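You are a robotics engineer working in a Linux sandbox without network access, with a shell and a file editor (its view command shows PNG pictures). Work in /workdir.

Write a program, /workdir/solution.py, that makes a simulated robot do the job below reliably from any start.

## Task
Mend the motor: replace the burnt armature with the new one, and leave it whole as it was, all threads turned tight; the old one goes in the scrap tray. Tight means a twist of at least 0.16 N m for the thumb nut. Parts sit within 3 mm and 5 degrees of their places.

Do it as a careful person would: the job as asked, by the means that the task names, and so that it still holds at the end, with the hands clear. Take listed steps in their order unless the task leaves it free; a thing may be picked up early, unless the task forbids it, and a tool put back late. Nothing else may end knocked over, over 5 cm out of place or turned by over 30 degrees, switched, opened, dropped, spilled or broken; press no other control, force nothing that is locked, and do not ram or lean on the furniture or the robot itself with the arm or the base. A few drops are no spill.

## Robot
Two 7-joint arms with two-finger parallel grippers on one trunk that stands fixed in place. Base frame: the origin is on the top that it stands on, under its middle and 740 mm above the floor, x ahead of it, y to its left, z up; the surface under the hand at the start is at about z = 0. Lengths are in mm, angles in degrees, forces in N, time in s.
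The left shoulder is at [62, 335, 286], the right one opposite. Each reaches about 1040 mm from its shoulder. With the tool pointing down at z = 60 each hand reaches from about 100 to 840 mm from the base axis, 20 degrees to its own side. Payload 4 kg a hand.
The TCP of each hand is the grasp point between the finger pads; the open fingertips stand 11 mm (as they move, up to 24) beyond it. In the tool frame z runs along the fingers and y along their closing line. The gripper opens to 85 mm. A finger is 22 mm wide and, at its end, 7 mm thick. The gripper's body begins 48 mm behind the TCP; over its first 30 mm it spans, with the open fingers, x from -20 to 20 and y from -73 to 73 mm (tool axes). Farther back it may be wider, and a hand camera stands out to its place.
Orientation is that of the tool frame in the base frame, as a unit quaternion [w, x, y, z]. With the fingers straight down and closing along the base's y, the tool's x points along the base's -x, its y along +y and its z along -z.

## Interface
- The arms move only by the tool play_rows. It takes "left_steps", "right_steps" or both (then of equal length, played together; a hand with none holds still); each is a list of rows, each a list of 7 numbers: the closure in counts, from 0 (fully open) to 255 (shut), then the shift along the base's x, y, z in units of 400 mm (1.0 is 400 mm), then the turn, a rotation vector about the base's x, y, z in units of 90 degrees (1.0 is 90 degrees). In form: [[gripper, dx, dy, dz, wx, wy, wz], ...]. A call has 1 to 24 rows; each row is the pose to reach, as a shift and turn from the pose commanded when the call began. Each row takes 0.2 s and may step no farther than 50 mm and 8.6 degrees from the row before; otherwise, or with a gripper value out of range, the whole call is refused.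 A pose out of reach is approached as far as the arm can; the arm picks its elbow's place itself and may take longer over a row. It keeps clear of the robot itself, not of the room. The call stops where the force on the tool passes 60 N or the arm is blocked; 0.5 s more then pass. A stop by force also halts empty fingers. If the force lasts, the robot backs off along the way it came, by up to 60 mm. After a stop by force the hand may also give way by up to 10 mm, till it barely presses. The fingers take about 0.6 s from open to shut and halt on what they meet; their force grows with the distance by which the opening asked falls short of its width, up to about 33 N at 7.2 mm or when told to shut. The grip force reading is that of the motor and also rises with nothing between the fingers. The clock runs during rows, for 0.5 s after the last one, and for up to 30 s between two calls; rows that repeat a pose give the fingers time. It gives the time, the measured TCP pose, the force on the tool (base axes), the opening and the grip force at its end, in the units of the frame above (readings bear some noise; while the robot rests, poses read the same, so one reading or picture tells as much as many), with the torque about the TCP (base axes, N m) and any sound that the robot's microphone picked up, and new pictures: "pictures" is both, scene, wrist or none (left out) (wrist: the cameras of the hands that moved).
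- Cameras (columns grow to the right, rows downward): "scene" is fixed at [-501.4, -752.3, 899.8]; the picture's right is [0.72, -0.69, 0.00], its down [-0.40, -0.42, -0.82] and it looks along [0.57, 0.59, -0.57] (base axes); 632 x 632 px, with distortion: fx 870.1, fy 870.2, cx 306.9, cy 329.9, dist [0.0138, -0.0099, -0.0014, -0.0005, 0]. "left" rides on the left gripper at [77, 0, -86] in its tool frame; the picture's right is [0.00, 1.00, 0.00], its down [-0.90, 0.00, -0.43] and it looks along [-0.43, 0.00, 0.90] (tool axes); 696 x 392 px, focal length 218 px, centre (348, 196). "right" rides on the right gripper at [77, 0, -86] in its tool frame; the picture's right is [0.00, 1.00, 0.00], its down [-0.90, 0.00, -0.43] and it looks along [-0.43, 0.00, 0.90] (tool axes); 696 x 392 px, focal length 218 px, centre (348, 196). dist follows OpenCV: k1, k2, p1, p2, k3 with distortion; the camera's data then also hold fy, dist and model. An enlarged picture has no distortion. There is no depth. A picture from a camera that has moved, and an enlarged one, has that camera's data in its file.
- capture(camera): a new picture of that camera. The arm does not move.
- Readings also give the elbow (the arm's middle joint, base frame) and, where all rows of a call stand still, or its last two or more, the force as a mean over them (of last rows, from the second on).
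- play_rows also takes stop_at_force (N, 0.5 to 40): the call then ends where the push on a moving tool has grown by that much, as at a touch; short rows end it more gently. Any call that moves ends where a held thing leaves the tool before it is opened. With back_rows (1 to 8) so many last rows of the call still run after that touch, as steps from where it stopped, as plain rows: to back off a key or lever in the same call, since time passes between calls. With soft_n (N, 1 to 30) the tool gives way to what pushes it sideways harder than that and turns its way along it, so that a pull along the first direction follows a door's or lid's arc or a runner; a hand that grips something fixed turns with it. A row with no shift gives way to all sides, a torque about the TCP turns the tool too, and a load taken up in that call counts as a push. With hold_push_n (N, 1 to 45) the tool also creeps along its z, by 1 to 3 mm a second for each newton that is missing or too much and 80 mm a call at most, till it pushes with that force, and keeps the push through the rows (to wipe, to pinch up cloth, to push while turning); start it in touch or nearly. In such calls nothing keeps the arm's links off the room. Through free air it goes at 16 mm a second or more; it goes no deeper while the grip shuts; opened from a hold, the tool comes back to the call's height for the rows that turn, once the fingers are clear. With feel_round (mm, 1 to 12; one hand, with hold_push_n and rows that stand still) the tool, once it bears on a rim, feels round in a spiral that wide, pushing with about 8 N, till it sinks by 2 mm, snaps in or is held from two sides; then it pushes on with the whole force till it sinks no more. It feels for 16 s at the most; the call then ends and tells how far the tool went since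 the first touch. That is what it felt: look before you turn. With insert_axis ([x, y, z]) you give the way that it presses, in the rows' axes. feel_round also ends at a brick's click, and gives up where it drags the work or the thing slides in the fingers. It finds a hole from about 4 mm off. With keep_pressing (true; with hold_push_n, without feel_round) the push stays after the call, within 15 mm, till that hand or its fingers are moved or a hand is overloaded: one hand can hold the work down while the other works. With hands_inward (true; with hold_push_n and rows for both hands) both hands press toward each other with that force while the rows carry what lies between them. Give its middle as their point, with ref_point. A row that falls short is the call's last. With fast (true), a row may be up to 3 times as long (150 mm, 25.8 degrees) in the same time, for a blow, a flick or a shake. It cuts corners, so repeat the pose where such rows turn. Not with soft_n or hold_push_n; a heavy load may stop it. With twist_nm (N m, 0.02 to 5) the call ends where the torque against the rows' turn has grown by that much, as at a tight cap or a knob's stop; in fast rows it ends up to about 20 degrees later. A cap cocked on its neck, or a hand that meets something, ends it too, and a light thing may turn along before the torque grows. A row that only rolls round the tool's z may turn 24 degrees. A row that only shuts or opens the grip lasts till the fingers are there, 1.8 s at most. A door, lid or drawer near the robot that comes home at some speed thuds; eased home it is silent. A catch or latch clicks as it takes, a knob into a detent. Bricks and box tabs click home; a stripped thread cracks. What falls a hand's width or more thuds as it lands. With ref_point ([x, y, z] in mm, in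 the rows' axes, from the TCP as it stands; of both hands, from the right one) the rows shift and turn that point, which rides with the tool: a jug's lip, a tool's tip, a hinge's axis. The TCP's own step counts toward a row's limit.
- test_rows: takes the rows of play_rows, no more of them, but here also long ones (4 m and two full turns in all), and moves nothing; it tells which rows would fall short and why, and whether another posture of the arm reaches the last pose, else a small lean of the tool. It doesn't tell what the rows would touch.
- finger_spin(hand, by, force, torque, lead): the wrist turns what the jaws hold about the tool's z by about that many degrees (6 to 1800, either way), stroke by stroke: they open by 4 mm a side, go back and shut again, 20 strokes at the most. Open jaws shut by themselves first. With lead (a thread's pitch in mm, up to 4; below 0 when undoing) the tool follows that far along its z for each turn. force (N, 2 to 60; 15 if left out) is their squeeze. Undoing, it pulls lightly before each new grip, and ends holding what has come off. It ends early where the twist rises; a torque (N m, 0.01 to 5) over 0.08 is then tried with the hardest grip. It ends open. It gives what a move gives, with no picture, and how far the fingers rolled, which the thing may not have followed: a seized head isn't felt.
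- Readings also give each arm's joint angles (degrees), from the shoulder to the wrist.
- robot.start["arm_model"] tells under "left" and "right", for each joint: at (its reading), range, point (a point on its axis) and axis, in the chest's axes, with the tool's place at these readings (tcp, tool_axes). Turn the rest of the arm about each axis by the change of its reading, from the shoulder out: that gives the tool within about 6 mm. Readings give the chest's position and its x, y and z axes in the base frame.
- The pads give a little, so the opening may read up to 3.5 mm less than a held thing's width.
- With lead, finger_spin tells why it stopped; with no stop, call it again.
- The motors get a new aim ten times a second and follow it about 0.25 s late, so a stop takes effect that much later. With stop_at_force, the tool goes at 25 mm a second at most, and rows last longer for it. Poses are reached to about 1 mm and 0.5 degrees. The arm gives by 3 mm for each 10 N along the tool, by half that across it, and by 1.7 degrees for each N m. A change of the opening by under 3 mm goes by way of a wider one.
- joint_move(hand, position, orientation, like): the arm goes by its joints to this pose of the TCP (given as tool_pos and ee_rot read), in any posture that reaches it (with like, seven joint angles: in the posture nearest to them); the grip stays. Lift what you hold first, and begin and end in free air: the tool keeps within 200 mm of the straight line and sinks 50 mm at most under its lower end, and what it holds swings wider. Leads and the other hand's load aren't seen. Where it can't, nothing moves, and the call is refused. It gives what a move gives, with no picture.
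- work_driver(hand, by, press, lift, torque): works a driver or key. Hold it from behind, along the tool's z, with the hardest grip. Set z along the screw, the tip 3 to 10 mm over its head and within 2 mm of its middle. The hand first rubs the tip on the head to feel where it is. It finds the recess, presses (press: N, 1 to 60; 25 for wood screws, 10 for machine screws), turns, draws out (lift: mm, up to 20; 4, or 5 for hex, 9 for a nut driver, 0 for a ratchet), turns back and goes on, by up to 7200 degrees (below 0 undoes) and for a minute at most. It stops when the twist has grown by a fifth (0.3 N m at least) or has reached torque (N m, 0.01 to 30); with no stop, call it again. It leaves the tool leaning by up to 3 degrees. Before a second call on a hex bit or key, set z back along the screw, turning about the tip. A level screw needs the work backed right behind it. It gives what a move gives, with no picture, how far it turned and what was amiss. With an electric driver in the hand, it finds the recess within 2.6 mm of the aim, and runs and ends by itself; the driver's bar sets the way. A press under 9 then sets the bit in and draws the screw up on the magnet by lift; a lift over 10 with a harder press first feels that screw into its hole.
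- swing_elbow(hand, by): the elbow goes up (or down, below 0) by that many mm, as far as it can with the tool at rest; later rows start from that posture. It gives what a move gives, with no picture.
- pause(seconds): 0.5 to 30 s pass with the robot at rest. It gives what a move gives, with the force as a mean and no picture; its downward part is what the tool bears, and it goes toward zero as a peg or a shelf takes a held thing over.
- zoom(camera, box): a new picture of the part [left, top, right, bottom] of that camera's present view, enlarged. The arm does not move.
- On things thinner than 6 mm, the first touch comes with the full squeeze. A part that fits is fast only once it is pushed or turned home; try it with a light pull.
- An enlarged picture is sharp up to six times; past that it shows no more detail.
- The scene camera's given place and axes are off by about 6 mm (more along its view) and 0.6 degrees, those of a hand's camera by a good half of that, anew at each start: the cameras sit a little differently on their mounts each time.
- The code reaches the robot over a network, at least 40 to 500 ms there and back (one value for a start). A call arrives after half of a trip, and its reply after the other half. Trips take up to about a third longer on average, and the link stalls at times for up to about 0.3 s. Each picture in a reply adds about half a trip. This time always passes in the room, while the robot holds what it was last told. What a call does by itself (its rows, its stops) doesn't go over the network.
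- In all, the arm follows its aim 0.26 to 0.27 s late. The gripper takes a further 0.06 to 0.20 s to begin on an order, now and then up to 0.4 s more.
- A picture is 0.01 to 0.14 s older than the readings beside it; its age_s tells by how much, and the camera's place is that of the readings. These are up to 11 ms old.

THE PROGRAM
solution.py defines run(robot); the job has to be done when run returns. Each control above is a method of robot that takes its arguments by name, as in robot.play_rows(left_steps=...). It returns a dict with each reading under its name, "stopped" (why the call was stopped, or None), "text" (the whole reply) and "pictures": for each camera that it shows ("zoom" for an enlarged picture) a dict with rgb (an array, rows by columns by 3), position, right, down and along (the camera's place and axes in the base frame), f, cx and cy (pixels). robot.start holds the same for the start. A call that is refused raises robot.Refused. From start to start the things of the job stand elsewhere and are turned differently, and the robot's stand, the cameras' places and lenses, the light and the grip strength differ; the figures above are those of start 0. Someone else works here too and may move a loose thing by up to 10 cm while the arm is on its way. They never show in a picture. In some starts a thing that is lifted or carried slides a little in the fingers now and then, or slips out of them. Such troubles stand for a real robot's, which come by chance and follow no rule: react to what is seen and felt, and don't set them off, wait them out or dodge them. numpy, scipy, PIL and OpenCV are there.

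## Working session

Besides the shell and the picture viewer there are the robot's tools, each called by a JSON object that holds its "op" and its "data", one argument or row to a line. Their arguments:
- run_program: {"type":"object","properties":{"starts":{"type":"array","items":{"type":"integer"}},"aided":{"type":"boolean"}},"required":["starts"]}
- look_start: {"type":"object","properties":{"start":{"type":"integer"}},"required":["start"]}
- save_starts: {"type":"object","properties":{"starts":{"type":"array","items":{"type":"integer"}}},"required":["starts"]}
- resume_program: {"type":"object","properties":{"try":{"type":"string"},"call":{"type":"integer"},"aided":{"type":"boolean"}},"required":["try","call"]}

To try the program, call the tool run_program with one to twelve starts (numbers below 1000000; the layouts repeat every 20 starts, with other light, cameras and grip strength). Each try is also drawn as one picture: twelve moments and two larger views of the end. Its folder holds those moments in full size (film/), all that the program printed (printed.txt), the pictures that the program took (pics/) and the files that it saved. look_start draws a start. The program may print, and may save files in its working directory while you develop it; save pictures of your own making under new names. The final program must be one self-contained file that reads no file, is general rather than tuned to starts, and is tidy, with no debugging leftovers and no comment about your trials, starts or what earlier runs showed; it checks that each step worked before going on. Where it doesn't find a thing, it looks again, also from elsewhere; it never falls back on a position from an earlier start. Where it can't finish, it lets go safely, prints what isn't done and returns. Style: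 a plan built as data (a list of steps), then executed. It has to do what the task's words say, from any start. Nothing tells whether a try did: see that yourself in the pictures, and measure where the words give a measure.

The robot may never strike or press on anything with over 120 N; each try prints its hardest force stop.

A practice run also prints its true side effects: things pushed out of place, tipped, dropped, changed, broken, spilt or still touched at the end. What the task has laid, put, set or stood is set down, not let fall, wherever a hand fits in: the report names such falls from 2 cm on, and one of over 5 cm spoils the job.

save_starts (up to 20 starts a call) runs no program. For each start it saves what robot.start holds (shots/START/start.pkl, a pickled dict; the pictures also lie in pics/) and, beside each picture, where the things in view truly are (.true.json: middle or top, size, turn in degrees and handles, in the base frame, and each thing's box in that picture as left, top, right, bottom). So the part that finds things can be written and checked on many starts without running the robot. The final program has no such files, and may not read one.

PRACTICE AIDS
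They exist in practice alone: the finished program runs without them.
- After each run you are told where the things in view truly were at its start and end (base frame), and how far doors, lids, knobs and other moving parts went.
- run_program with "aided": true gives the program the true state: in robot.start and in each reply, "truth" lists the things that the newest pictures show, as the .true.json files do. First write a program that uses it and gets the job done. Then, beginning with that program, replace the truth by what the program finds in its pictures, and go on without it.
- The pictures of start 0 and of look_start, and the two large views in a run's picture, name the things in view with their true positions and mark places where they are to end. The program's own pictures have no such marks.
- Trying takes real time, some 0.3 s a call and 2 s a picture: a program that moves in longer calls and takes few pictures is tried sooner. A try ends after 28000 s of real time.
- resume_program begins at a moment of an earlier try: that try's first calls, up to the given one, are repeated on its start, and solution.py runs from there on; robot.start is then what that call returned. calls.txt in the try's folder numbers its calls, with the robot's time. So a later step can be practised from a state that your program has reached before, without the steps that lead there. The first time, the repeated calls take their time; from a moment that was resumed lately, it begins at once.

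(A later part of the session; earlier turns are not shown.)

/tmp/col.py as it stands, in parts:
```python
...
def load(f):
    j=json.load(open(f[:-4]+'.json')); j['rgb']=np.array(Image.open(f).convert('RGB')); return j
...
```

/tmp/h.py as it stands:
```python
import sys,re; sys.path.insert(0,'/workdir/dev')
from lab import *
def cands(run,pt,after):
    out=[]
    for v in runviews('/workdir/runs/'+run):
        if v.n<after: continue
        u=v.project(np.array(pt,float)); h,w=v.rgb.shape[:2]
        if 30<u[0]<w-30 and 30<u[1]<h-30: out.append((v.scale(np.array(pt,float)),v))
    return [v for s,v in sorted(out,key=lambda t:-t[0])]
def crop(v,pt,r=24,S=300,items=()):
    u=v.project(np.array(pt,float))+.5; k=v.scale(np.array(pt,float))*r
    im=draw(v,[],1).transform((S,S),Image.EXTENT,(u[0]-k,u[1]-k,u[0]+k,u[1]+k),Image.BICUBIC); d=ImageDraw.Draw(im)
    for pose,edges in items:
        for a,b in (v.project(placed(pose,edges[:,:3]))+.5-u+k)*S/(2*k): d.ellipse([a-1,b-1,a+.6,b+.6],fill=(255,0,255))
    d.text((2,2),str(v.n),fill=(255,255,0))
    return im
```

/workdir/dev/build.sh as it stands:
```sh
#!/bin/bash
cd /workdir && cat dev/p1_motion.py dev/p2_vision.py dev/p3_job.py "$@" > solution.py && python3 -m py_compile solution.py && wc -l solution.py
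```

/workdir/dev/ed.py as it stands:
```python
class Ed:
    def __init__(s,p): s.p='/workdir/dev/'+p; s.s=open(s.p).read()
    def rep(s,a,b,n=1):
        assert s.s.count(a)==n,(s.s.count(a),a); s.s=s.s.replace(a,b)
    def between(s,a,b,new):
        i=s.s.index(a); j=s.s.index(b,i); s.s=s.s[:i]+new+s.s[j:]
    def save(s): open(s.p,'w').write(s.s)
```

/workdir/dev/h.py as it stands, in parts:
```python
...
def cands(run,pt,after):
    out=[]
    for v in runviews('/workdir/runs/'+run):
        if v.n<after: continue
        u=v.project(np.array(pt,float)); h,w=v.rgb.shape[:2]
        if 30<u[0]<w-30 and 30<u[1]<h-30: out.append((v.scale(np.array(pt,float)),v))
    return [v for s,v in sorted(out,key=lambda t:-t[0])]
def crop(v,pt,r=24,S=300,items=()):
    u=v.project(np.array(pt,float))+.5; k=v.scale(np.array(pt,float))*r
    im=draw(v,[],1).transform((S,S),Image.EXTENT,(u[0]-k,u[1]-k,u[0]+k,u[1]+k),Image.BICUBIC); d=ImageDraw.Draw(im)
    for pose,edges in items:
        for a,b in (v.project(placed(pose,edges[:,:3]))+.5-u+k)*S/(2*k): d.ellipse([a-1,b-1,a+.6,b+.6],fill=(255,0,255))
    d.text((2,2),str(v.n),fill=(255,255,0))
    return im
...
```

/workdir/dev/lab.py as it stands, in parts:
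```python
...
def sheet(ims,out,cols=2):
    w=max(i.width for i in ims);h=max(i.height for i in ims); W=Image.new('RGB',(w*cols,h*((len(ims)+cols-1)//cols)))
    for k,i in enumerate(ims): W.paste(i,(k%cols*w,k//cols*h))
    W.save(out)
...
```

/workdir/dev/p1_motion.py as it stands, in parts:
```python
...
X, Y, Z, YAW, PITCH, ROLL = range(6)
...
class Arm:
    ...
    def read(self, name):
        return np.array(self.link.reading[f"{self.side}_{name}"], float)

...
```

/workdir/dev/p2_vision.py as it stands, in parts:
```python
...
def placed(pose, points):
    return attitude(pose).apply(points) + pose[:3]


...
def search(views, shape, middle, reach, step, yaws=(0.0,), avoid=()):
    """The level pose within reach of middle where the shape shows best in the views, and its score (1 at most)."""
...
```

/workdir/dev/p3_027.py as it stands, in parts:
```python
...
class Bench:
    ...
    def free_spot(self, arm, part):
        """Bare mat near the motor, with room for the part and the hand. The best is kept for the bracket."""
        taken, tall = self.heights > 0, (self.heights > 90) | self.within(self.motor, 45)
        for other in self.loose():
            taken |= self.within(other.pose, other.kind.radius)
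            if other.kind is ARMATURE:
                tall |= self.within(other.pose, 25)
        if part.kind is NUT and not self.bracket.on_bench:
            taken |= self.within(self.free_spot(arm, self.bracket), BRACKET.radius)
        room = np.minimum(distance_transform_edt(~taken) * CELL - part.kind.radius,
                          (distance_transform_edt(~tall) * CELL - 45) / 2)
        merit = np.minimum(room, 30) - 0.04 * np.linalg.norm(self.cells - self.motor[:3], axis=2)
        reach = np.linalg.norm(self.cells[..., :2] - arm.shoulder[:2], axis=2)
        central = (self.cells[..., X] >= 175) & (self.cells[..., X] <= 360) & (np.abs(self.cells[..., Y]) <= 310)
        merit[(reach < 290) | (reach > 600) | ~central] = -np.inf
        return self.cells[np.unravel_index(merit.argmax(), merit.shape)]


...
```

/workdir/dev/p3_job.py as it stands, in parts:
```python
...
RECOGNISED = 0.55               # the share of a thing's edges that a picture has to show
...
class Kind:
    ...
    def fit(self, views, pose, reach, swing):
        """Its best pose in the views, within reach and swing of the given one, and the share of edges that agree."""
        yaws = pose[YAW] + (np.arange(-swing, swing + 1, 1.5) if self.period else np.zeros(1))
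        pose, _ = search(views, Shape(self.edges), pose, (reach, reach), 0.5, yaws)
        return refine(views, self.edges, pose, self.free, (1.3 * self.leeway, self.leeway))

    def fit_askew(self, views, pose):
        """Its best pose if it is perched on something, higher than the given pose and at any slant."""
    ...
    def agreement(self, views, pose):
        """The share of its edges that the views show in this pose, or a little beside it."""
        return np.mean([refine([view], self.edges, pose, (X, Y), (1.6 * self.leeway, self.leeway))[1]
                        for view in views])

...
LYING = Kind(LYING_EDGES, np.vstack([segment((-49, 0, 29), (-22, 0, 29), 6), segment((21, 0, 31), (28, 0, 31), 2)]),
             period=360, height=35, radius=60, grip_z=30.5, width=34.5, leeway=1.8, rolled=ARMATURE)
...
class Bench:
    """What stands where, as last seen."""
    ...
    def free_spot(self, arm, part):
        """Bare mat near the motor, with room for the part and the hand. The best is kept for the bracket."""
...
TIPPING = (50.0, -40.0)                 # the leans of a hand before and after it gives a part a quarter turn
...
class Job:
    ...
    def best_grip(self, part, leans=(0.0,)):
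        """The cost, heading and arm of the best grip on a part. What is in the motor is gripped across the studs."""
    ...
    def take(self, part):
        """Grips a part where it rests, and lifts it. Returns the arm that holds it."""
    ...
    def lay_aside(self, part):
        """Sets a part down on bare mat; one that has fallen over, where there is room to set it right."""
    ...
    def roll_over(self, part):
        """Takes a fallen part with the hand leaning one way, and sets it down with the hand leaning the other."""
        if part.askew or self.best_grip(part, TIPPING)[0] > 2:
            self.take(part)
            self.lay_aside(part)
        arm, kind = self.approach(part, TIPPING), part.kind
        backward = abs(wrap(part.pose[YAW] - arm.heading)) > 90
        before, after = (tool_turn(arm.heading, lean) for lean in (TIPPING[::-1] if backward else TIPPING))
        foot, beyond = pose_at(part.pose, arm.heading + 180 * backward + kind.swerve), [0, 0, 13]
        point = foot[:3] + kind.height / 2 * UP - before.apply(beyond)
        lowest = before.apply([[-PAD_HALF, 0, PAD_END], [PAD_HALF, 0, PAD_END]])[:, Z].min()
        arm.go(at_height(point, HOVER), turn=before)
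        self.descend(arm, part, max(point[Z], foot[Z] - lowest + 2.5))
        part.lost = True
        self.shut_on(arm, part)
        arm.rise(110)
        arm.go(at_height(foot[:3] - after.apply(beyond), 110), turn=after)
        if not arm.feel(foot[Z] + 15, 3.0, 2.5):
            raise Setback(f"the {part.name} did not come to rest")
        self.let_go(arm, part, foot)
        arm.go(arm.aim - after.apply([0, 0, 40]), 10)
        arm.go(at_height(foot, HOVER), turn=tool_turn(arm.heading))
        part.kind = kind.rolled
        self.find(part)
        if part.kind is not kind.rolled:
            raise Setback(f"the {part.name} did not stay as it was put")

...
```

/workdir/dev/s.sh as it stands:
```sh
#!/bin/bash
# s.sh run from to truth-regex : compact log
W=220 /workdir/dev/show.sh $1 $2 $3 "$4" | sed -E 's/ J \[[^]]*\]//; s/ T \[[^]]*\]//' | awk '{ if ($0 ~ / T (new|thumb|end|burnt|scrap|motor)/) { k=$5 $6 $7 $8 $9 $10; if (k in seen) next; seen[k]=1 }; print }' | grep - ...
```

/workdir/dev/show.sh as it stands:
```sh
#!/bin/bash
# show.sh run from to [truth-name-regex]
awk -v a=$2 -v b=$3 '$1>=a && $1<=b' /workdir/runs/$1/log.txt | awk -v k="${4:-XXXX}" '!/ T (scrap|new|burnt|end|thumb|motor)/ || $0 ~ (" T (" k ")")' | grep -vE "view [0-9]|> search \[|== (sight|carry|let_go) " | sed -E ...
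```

```bash
cd /workdir; dev/s.sh 047_start113 44 51 "new arm" | grep -v "refine\|askew\|agree\|> search\|best_grip" | cut -c1-170; dev/s.sh 047_start113 85 92 "new arm" | grep -v "refine\|askew\|agree\|> search\|best_grip" | cut -c1-170; dev/s.sh 047_start113 175 260 "new arm|drill motor" | grep -v "refine\|askew\|agree\|> search\|best_grip\|descend" | cut -c1-130 | awk '/ T new|found|push|!!|== /' | head -50
```

```text
 44 676.0 r 17 6.0 [349.3, -312.3, 27.2] F [-0.3, 0.3, -0.4] gap 50.9 0.2 
 44 676.0 T new armature [349, -312, 17] -175.0 90
 44 676.0 == shut_on ['right', 'new armature']
 45 677.8 r 1 [349.8, -312.7, 27.5] F [0.8, 0.1, 0.6] gap 34.6 30.7 
 45 677.8 T new armature [350, -312, 17] -176.0 90
 46 679.5 r 4 [349.1, -312.2, 109.5] F [-0.5, 0, -3.1] gap 34.6 30.5 
 46 679.5 T new armature [349, -312, 99] -176.0 90
 47 683.7 r 16 [349.2, -293.9, 109.5] F [-0.3, 0, -4.1] gap 34.6 30.5 
 47 683.7 T new armature [350, -305, 109] -125.0 0
 48 689.0 r 24 3.0 [349.1, -295.4, 59.7] F [-0.1, 0.5, -3.4] gap 34.6 30.5 stopped in row 22 (right hand): the force on the tool changed by as much as
 48 689.0 T new armature [350, -306, 59] -125.0 0
 49 690.4 r 1 [349.2, -294.9, 60] F [0.3, 1.3, 0.3] gap 47.4 0.1 
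 49 690.4 T new armature [346, -286, 56] -126.0 20
 50 692.3 r 5 [345.9, -265, 86.1] F [-0.2, 0.4, -1.1] gap 47.4 0.0 
 50 692.3 T new armature [338, -253, 17] -166.0 90
 51 695.0 r 9 [349.4, -303.9, 190.1] F [-0.3, 0.9, -1.3] gap 47.4 0.1 
 51 695.0 == find ['new armature']
 85 786.8 r 1 [281.1, -140.6, 30.3] F [-0.4, 0.5, -0.6] gap 46.6 0.1 
 85 786.8 T new armature [275, -134, 17] -169.0 90
 86 789.1 r 7 [280.8, -139.4, 187.9] F [-0.4, -0.4, 1] gap 46.6 0.0 
 87 790.5 r 2 [281.8, -139.9, 188.8] F [-0.2, -0.6, -0.5] gap 50.6 0.0 
 89 792.4 r 1 [277.9, -140.9, 188.5] F [0.5, 0.5, -0.2] gap 50.6 0.1 
 90 794.7 r 7 [275.6, -132.5, 190.2] F [-0.3, 0.5, 0.1] gap 50.6 0.1 
 90 794.7 == descend ['right', 'new armature', '']
 91 800.5 r 24 6.0 [276.2, -132.6, 94.7] F [0.1, 1.1, -1.1] gap 50.6 0.0 
 92 802.0 r 17 6.0 [276.5, -132.8, 91.8] F [1.6, 0.2, 0.8] gap 50.6 0.0 stopped in row 3 (right hand): the force on the tool changed by as much as was
 92 802.0 !! descend Setback('the hand met something at the new armature')
 92 802.0 == recover []
 175 1025.2 T new armature [291, -218, 179] -149.0 90
 175 1025.2 == lay_aside ['new armature']
 175 1025.2 == roomy_heading ['left', 'new armature', '', '', '']
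 176 1030.5 T new armature [354, 283, 180] -175.0 90
 177 1030.5 T new armature [354, 282, 180] -175.0 90
 178 1033.0 T new armature [359, 192, 178] -175.0 90
 178 1033.0 == set_down ['new armature', '']
 179 1035.3 T new armature [361, 192, 38] -175.0 90
 180 1038.5 T new armature [359, 193, 24] -175.0 90
 181 1039.9 T new armature [358, 194, 20] -174.0 85
 188 1057.0 == recover []
 189 1060.3 == seat ['new armature']
 189 1060.3 == roll_over ['new armature']
 189 1060.3 == push_clear ['new armature']
 189 1060.3 == best_push ['new armature']
 189 1060.3 push left 270 [359, 117.3, 27] [359, 190.3, 27]
 194 1079.3 T new armature [354, 230, 25] -164.0 68
 196 1084.2 !! take Setback('the new armature had to be pushed clear first')
 196 1084.2 == recover []
 197 1085.8 == find ['new armature']
```

View /workdir/runs/047_start113/film.png

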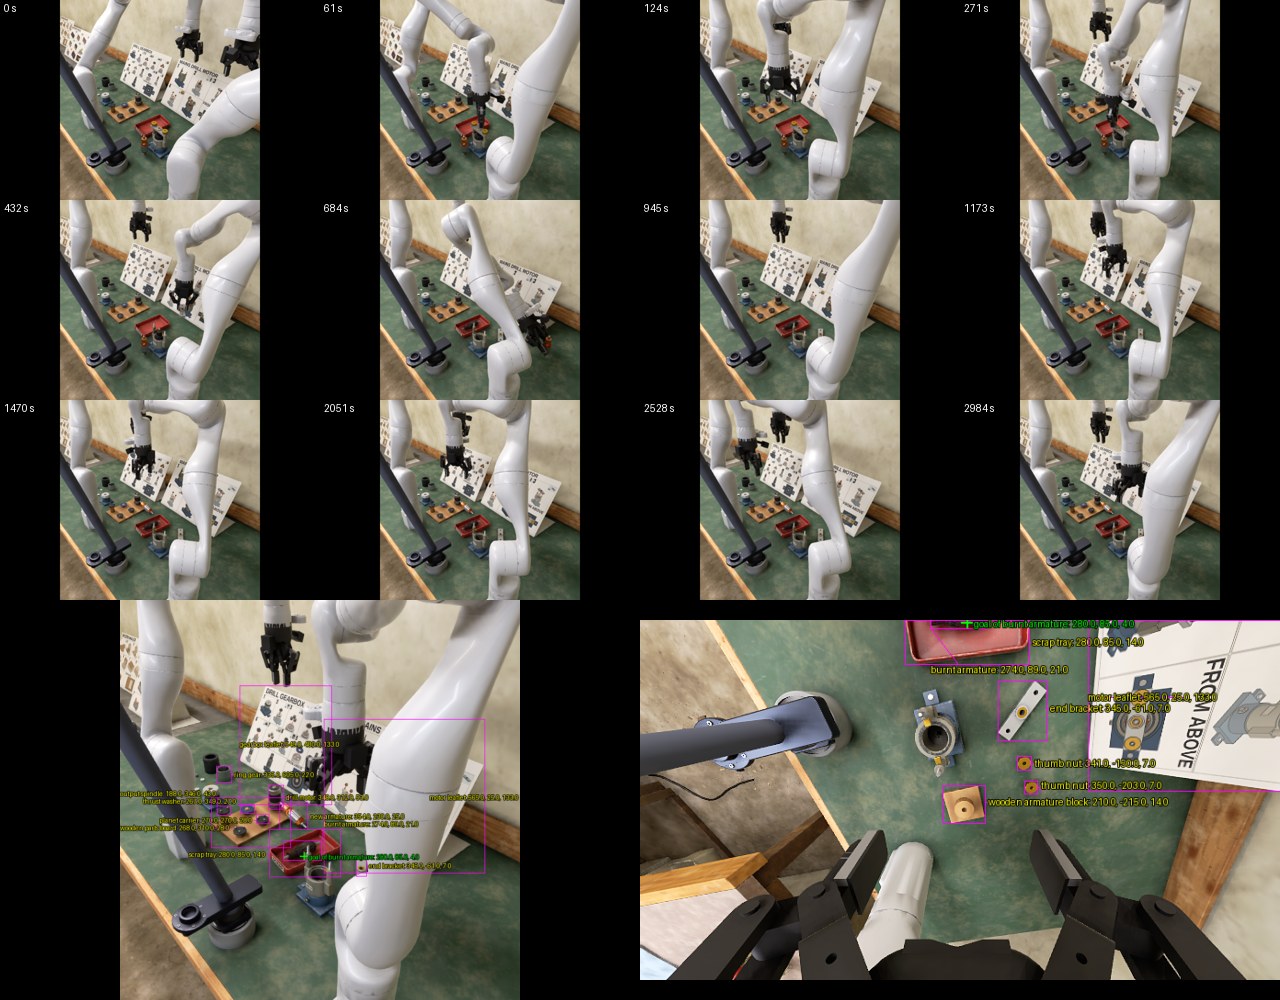

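```bash
cd /workdir; grep "> agree LYING" runs/047_start113/log.txt | awk '$1>197' | tr -d '[],' | awk '$6>320 && $6<390 && $7>190 && $7<270' | head -30; grep "> search" runs/047_start113/log.txt | awk '$1>197' | head -30; cat > /tmp/b.py <<'EOF'
exec(open('/workdir/dev/h.py').read())
vs=cands('047_start113',(354,230,25),197)
print([(v.n) for v in vs[:12]])
vs=sorted([v for v in vs if v.n<260],key=lambda v:v.n)
print([(v.n) for v in vs])
ims=[crop(v,(354,230,25),90,300) for v in vs[:12]]
sheet(ims,'/tmp/o.png',4)
EOF
python3 /tmp/b.py
```

```text
 204 1102.6    > agree LYING 358.1 210.5 5.6 -87.2 41.5 -6.3 0.64
 216 1145.5    > agree LYING 357.9 217.8 0.0 -86.7 0.0 0.0 0.54
 216 1145.5    > agree LYING 348.9 230.3 20.4 -80.4 29.6 -22.1 0.69
 229 1172.7    > agree LYING 322.3 258.5 0.0 -0.9 0.0 0.0 0.28
 255 1250.8    > agree LYING 356.9 217.4 0.0 -264.1 0.0 0.0 0.41
 255 1250.8    > agree LYING 355.4 230.6 11.2 -262.4 -25.3 -4.0 0.74
 294 1348.7    > agree LYING 324.1 251.9 13.2 183.3 24.9 15.5 0.37
 321 1407.3    > agree LYING 354.9 212.0 24.4 -86.3 47.0 -17.3 0.62
 333 1451.5    > agree LYING 358.7 217.8 0.0 -86.4 0.0 0.0 0.54
 333 1451.5    > agree LYING 360.5 229.0 4.6 -83.5 20.2 17.5 0.69
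 347 1480.3    > agree LYING 322.4 258.9 0.0 -0.6 0.0 0.0 0.27
 347 1480.3    > agree LYING 325.1 261.7 17.1 -5.9 -26.8 20.8 0.33
 367 1546.5    > agree LYING 358.7 218.4 0.0 -257.0 0.0 0.0 0.41
 367 1546.5    > agree LYING 354.6 231.2 14.9 -262.1 -26.5 -3.2 0.7
 429 1698.3    > agree LYING 357.6 210.9 11.9 -86.9 43.4 -10.6 0.66
 441 1743.6    > agree LYING 358.1 217.9 0.0 -86.5 0.0 0.0 0.53
 441 1743.6    > agree LYING 361.5 228.3 2.3 -83.7 18.1 20.1 0.7
 480 1846.7    > agree LYING 358.4 217.8 0.0 -257.6 0.0 0.0 0.43
 480 1846.7    > agree LYING 355.4 230.5 10.7 -261.8 -24.8 -4.4 0.71
 495 1876.2    > agree LYING 323.0 258.5 0.0 -0.2 0.0 0.0 0.29
 549 2010.8    > agree LYING 357.5 206.8 1.4 -87.1 37.1 -10.0 0.59
 561 2054.7    > agree LYING 357.7 217.9 0.0 -85.8 0.0 0.0 0.48
 561 2054.7    > agree LYING 350.2 229.9 10.6 -81.3 25.3 -19.6 0.72
 569 2072.1    > agree LYING 322.2 258.6 0.0 -0.9 0.0 0.0 0.26
 569 2072.1    > agree LYING 324.9 263.7 14.4 -1.7 -1.3 26.0 0.31
 598 2157.4    > agree LYING 357.0 217.4 0.0 -264.7 0.0 0.0 0.39
 598 2157.4    > agree LYING 356.4 230.3 9.1 -261.9 -24.0 -6.4 0.68
 611 2185.8    > agree LYING 368.9 195.5 54.0 91.9 87.1 -18.7 0.3
 625 2217.3    > agree LYING 351.6 251.9 0.0 -256.2 0.0 0.0 0.38
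 625 2217.3    > agree LYING 364.8 249.8 4.6 -272.1 3.2 -6.7 0.34
 212 1118.6    > search [[282.0, 84.0, 0.0, 174.0, 0.0, 0.0], 0.95]
 212 1118.6    > search [[336.5, -127.5, 0.0, -85.28, 0.0, 0.0], 0.18]
 212 1118.6    > search [[347.0, -171.0, 0.0, -85.28, 0.0, 0.0], 0.17]
 212 1118.6    > search [[236.0, -178.5, 0.0, -85.28, 0.0, 0.0], 0.15]
 212 1118.6    > search [[360.5, -216.0, 0.0, -85.28, 0.0, 0.0], 0.13]
 212 1118.6    > search [[360.5, 217.5, 0.0, -91.28, 0.0, 0.0], 0.32]
 212 1118.6    > search [[236.0, 244.5, 0.0, 4.72, 0.0, 0.0], 0.3]
 212 1118.6    > search [[236.0, 319.5, 0.0, 1.72, 0.0, 0.0], 0.28]
 212 1118.6    > search [[314.0, 250.5, 0.0, 7.72, 0.0, 0.0], 0.27]
 251 1217.4    > search [[282.0, 84.0, 0.0, 172.0, 0.0, 0.0], 0.94]
 251 1217.4    > search [[218.0, 300.0, 0.0, -85.28, 0.0, 0.0], 0.24]
 251 1217.4    > search [[357.5, -150.0, 0.0, -85.28, 0.0, 0.0], 0.14]
 251 1217.4    > search [[356.0, 262.5, 0.0, -85.28, 0.0, 0.0], 0.14]
 251 1217.4    > search [[348.5, 243.0, 0.0, -85.28, 0.0, 0.0], 0.1]
 251 1217.4    > search [[359.0, 220.5, 0.0, -88.28, 0.0, 0.0], 0.37]
 251 1217.4    > search [[240.5, 246.0, 0.0, 4.72, 0.0, 0.0], 0.28]
 251 1217.4    > search [[237.5, 321.0, 0.0, 1.72, 0.0, 0.0], 0.27]
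 251 1217.4    > search [[197.0, 336.0, 0.0, -253.28, 0.0, 0.0], 0.25]
 280 1301.7    > search [[282.0, 82.0, 0.0, 172.0, 0.0, 0.0], 0.81]
 280 1301.7    > search [[200.0, 303.0, 0.0, -85.28, 0.0, 0.0], 0.24]
 280 1301.7    > search [[224.0, -189.0, 0.0, -85.28, 0.0, 0.0], 0.22]
 280 1301.7    > search [[324.5, -141.0, 0.0, -85.28, 0.0, 0.0], 0.2]
 280 1301.7    > search [[210.5, -168.0, 0.0, -85.28, 0.0, 0.0], 0.2]
 280 1301.7    > search [[233.0, 247.5, 0.0, 1.72, 0.0, 0.0], 0.36]
 280 1301.7    > search [[231.5, 321.0, 0.0, 1.72, 0.0, 0.0], 0.31]
 280 1301.7    > search [[308.0, 250.5, 0.0, 4.72, 0.0, 0.0], 0.25]
 280 1301.7    > search [[299.0, 121.5, 0.0, -10.28, 0.0, 0.0], 0.24]
 329 1423.9    > search [[282.0, 84.0, 0.0, 174.0, 0.0, 0.0], 0.95]
 329 1423.9    > search [[347.0, -169.5, 0.0, -85.28, 0.0, 0.0], 0.18]
 329 1423.9    > search [[336.5, -126.0, 0.0, -85.28, 0.0, 0.0], 0.17]
[809, 567, 685, 449, 559, 561, 429, 764, 611, 766, 427, 733]
[202, 204, 221, 225, 229]
```

View /tmp/o.png

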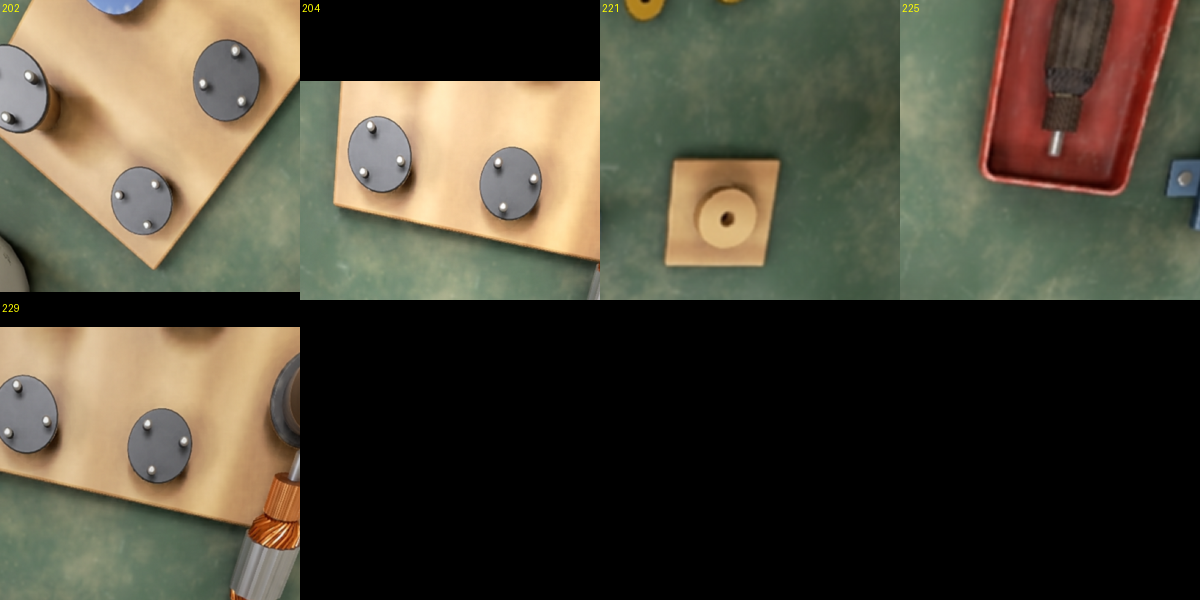

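```bash
cd /workdir; cat dev/t_rel.py; cat dev/t_stand.py | head -40; for r in runs/03[0-9]_* runs/04[0-9]_*; do [ -f $r/printed.txt ] && echo "$r: $(grep -c 'did not stay' $r/printed.txt) $(grep -c 'found new armature ARM' $r/log.txt 2>/dev/null)"; done | tr '\n' ';'; for r in 033 034 035; do cat runs/${r}_*/printed.txt | head -30; done
```

```text
def run(robot):
    job = _load_state(robot, "/workdir/runs/028_start73/state_143.pkl"); b = job.bench; a = b.new
    W = LYING.width
    def release(arm, v):
        if v in "CD": arm.go(arm.aim - 1.5 * UP)
        if v == "F": arm.go(arm.aim + 3 * UP)
        if v == "G": arm.go(arm.aim + 7 * UP)
        if v in "BC":
            for o in (W - 6, W - 2.8, W + 0.5, W + 4): arm.grip(o)
        if v in "E": arm.play([(o, arm.aim, arm.aim_turn) for o in (W - 6, W - 6, W - 6, W - 2.8, W + 0.5, W + 4)])
        arm.grip(W + 12)
    res = {}; k = 0
    let_go0 = job.let_go
    class Fell(Exception): pass
    def let_go(arm, part, pose):
        nonlocal k
        if abs(arm.aim_turn.apply([1, 0, 0])[2]) < 0.3 or arm.pos[Z] < 45: return let_go0(arm, part, pose)
        while k < 60:
            v = "FGD"[k % 3]; k += 1; f = arm.force[Z]
            release(arm, v)
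            t = _truth(job, "new armature", cams=(arm.side, "scene")); ok = t[2] < 3
            res.setdefault(v, []).append(int(ok)); _log("## release", v, ok, f, t)
            if not ok: break
            arm.grip(0); arm.go(arm.aim + 14 * UP + np.append(np.random.uniform(-2, 2, 2), 0)); arm.feel(15, 3.0, 2.5)
        else: print(res); raise Fell()
        part.holder, part.pose = None, pose
    def away():
        arm = job.take(b.bracket); spot = np.array([380.0, -330, 0]); job.carry(b.bracket, at_height(spot, 190), 90); job.set_down(b.bracket, spot)
    carry_out(robot, "away", away, job.recover); job.survey()
    job.take(a); job.lay_aside(a)
    job.find(a)
    if a.kind is ARMATURE:
        a.kind = Kind(**{**vars(ARMATURE), "rolled": LYING, "swerve": 180, "width": 34.5, "height": 104}); _KN[a.kind] = "up"
        carry_out(robot, "lay", partial(job.roll_over, a), job.recover)
    job.let_go = let_go
    try:
        for _ in range(14):
            try: job.recover(); job.roll_over(a)
            except Setback as e: _log("##", e)
    except Fell: return
    print(res)

def run(robot):
    link = Link(robot); arm = Arm.__new__(Arm); arm.link, arm.side, arm.sign = link, "left", -1
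    arm.opening = 26.7; arm.aim, arm.aim_turn = arm.pos, arm.turn
    arm.mount = [v for v in _pk.load(open("/workdir/runs/020_start42/views.pkl", "rb")) if v[1] == "left"][-1][4]
    arm.camera = link.call("capture", camera="left")["pictures"]["left"]
    def tr(tag, look=False):
        if look: arm.look(arm.pos - 30 * UP, 55)
        rep = link.call("capture", camera="left")
        t = [(t["centre"], t["yaw"], t["tilt"]) for t in rep["truth"] if t["name"] == "new armature"]
        if tag: print(tag, len(_ST["views"]) - 1, t, _r(arm.pos), arm.gap, arm.read("gripper_force"))
        return t[0]
    heading = -122.9
    for pinch, squeeze in ((105, 2.5), (105, 3.5), (107, 2.5), (107, 3.5), (103, 2.5), (103, 3.5), (105, 1.8), (105, 5)):
        c, yaw, tilt = tr("")
        if tilt < 80: break
        heading += wrap(yaw + 90 - heading, 180)
        start = at_height(c, 30.5) - (pinch - 59) * level(heading)
        arm.grip(40); arm.go(start, 5, turn=tool_turn(heading)); arm.align(start); arm.grip(26.7)
        arm.grip(22.7 - squeeze); arm.rise(130, 4); tr(f"{pinch} {squeeze}", True)
        tip = at_height(start + 75 * level(heading), 0)
        arm.go(at_height(tip, 130), 10, turn=tool_turn(heading, 15))
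        arm.play([(arm.opening, tipping_point(tip + 22 * level(heading), heading, 15, tilt), arm.aim_turn) for tilt in np.linspace(15, 86, 24)], stop_at_force=10.0)
        arm.grip(40); arm.rise(60)
runs/030_start73: 0 1;runs/031_start73: 1 1;runs/032_start73: 0 1;runs/033_start73: 0 0;runs/034_start73: 0 1;runs/035_start73: 0 1;runs/036_start74: 0 2;runs/036_start75: 0 2;runs/036_start76: 0 3;runs/036_start77: 0 3;runs/036_start78: 0 2;runs/036_start79: 1 3;runs/036_start80: 0 2;runs/036_start81: 0 2;runs/037_start75: 0 0;runs/038_start75: 0 0;runs/039_start75: 0 1;runs/040_start75: 0 1;runs/041_start100: 0 ;runs/041_start101: 0 ;runs/041_start102: 0 ;runs/041_start103: 0 ;runs/041_start104: 0 ;runs/041_start105: 0 ;runs/041_start106: 0 ;runs/041_start107: 0 ;runs/041_start108: 0 ;runs/041_start109: 0 ;runs/042_start100: 0 2;runs/042_start101: 0 2;runs/042_start102: 0 2;runs/042_start104: 0 2;runs/042_start105: 0 2;runs/043_start110: 0 2;runs/043_start111: 0 2;runs/043_start112: 0 2;runs/043_start113: 0 3;runs/043_start114: 0 2;runs/043_start115: 0 3;runs/044_start115: 0 0;runs/045_start110: 0 1;runs/046_start75: 0 0;runs/047_start113: 1 0;{'A': [1], 'B': [0]}
{}
{'F': [1, 1, 1, 1, 1, 1, 1, 1, 1, 0, 1, 1, 1, 1, 0, 1, 1, 0], 'G': [1, 1, 1, 1, 1, 1, 0, 1, 1, 1, 1, 1, 1, 1, 1, 1, 0], 'D': [1, 1, 0, 1, 1, 1, 1, 1, 1, 1, 1, 0, 1, 1, 1, 0, 1]}
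```

```bash
cd /workdir; grep -B4 "## release . False" runs/03[345]_*/log.txt | grep "release\|play_" | cut -c1-200 | sed 's/runs.03._start73.log.txt//'; for r in 031_start73 036_start79; do n=$(grep -m1 "did not stay" runs/$r/log.txt | awk '{print $1}'); dev/s.sh $r $((n-25)) $n "new arm" | grep -B3 -A4 "gap 4[67]" | grep "new arm\| gap" | head -8; done
```

```text
: 105  605.7 ## release B False -3.0 ([372.0, -149.0, 17.0], -169.0, 90)
: 203  764.0 ## release D False -2.8 ([331.0, -190.0, 18.0], 34.0, 90)
: 320  934.1 ## release G False 0.1 ([383.0, -150.0, 17.0], 15.0, 90)
: 417 1083.2 ## release F False -4.4 ([380.0, -108.0, 17.0], 45.0, 90)
: 513 1236.9 ## release D False -2.9 ([345.0, -189.0, 17.0], 40.0, 90)
: 609 1391.6 ## release F False -3.7 ([393.0, -118.0, 20.0], 33.0, 94)
: 689 1529.2 ## release D False -2.0 ([370.0, -124.0, 18.0], 30.0, 91)
: 783 1706.2 ## release G False -3.0 ([356.0, -74.0, 57.0], 7.0, 19)
: 842 1816.9 ## release F False -2.5 ([312.0, -27.0, 58.0], 19.0, 14)
 172 749.4 T new armature [305, -149, 106] 57.0 0
 173 754.2 r 24 3.0 [303.5, -141.1, 63.8] F [-0.4, -0.7, -2.4] gap 34.9 41.4 stopped in row 20 (right hand): the force on the tool changed by as much 
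 173 754.2 T new armature [304, -149, 59] 57.0 0
 174 755.8 r 1 [303.5, -141.1, 63.7] F [-0.3, -0.2, -0.2] gap 46.9 0.0 
 174 755.8 T new armature [335, -226, 18] 22.0 90
 175 757.3 r 4 [301.1, -114.9, 94.4] F [0, 0.4, -0.3] gap 46.9 0.0 
 176 759.4 r 7 [303.2, -149.9, 190] F [-0.1, 0.2, 0] gap 46.9 0.0 
 176 759.4 == find ['new armature']
 363 820.3 T new armature [353, -114, 108] -108.0 1
 364 825.2 r 24 3.0 [356.4, -123.9, 61.5] F [0, -0.4, -2.9] gap 34.9 32.4 stopped in row 21 (right hand): the force on the tool changed by as much as 
 364 825.2 T new armature [353, -115, 59] -108.0 1
 365 826.7 r 1 [356.4, -123.9, 61.5] F [-0.4, -0.5, -0.2] gap 46.1 0.0 
 365 826.7 T new armature [349, -120, 59] -108.0 6
 366 828.1 r 4 [367, -148.4, 91.9] F [-0.3, 0, 0.3] gap 46.1 0.0 
 366 828.1 T new armature [365, -178, 17] -169.0 90
 367 830.0 r 7 [353.9, -116.6, 191] F [-0.5, 0.7, -0.5] gap 46.1 0.0 
```

```bash
cd /workdir; cat > /tmp/e.py <<'EOF'
import sys; sys.path.insert(0,'/workdir/dev')
from ed import Ed
e=Ed('p3_job.py')
e.between('''        flat = [(kind, kind.fit(''','''        self.kind, self.pose, self.lost = kind''','''        flat = [(kind, kind.fit(views, near, 12, kind.period / 2)[0]) for kind in kinds]
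        slanted = [(kind, kind.fit_askew(views, pose)) for kind, pose in flat[:2]]
        perched = [(kind, pose) for kind, pose in slanted
                   if (placed(pose, kind.edges[:, :3]) - kind.edges[:, :3])[:, Z].max() > near[Z] + 5]
        fits = []
        for kind, pose in flat + perched:
            agree = kind.agreement(views, pose)
            tint = np.nan_to_num([self.tint(view, placed(pose, kind.spots[:, :3])[None], 1.5) for view in views])
            if min(agree, tint.mean()) > RECOGNISED:
                fits.append((agree - pose[PITCH:].any() * kind.leeway / 6, kind, pose))     # a slant must fit better
        if not fits:
            return False
        _, kind, pose = max(fits, key=lambda fit: fit[0])
''')
e.between('''        merit = np.minimum(room, 30)''','''        return self.cells[np.unravel''','''        wanted, spread, farthest = (70, 80, 480) if part.kind.rolled else (30, 0, 600)
        merit = np.minimum(room, wanted) - 0.04 * np.linalg.norm(self.cells - self.motor[:3], axis=2)
        reach = np.linalg.norm(self.cells[..., :2] - arm.shoulder[:2], axis=2)
        x, y = self.cells[..., X], self.cells[..., Y]
        merit[(reach < 290) | (reach > farthest) | (x < 175) | (x > 360 + spread) | (np.abs(y) > 310 + spread)] = -np.inf
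''')
e.save()
EOF
python3 /tmp/e.py
cat > /tmp/b.py <<'EOF'
exec(open('/workdir/dev/h.py').read())
import pickle
class A: pass
ims=[]
for run in ['043_start110','043_start111','043_start112','043_start113','043_start114','043_start115','042_start100','042_start101','042_start102','042_start104','042_start105','036_start79']:
    L=open(f'/workdir/runs/{run}/log.txt').read(); n=int(re.search(r'(\d+)\s+\S+ #### STEP put the new',L)[1])
    st=pickle.load(open(f'/workdir/runs/{run}/state_{n}.pkl','rb')); b=Bench(); vars(b).update(st['bench'])
    six=lambda p: None if p is None else np.r_[p,np.zeros(6-len(p))]
    b.motor,b.tray=six(b.motor),six(b.tray)
    for p,d in zip(b.parts,st['parts']): p.pose,p.home,p.kind=six(d['pose']),six(d['home']),globals()[d['kind']]
    b.new.kind=LYING; b.new.holder=1
    im=Image.fromarray((255-np.minimum(b.heights,250)*.6-60*(b.heights>0)).astype(np.uint8)[::-1,::-1]).convert('RGB').resize((169*2,105*2),0); d=ImageDraw.Draw(im)
    px=lambda p:((420-p[1])/2.5,(550-p[0])/2.5)
    for sh,c in (((62,-335,286),'red'),((62,335,286),'blue')):
        a=A(); a.shoulder=np.array(sh,float); s=b.free_spot(a,b.new); u,v=px(s); d.ellipse([u-24,v-24,u+24,v+24],outline=c)
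    ims.append(im)
sheet(ims,'/tmp/o.png',3)
EOF
python3 /tmp/b.py
```

```text
(no output)
```

View /tmp/o.png

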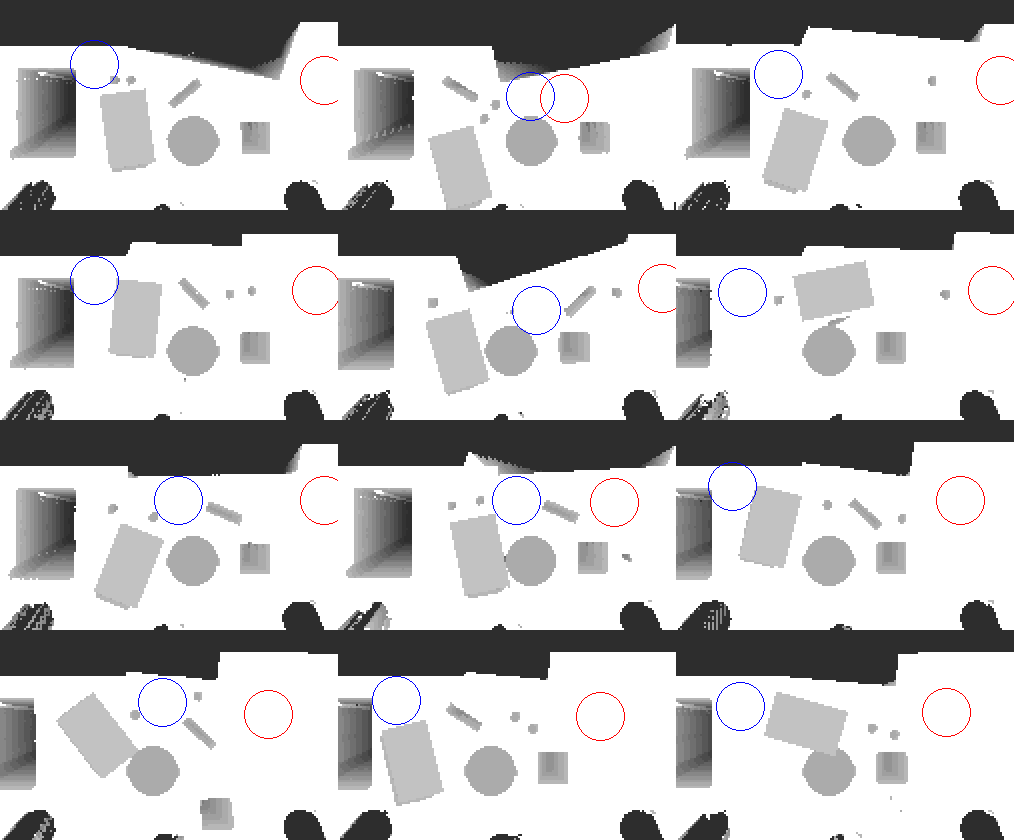

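```bash
cd /workdir; cat > /tmp/e.py <<'EOF'
import sys; sys.path.insert(0,'/workdir/dev')
from ed import Ed
e=Ed('p3_job.py')
e.rep("wanted, spread, farthest = (70, 80, 480) if part.kind.rolled else (30, 0, 600)","wanted, spread = (70, 80) if part.kind.rolled else (30, 0)")
e.rep("(reach > farthest)","(reach > 600)")
e.rep('''        if part.askew or self.best_grip(part, TIPPING)[0] > 2:
            self.take(part)
            self.lay_aside(part)
''','''        for tolerance in (2, 6):
            if part.askew or self.best_grip(part, TIPPING)[0] > tolerance:
                self.take(part)
                self.lay_aside(part)
''')
e.save()
EOF
python3 /tmp/e.py; python3 /tmp/b.py; dev/build.sh dev/hook.py dev/t_slip.py
```

```text
1526 solution.py
```

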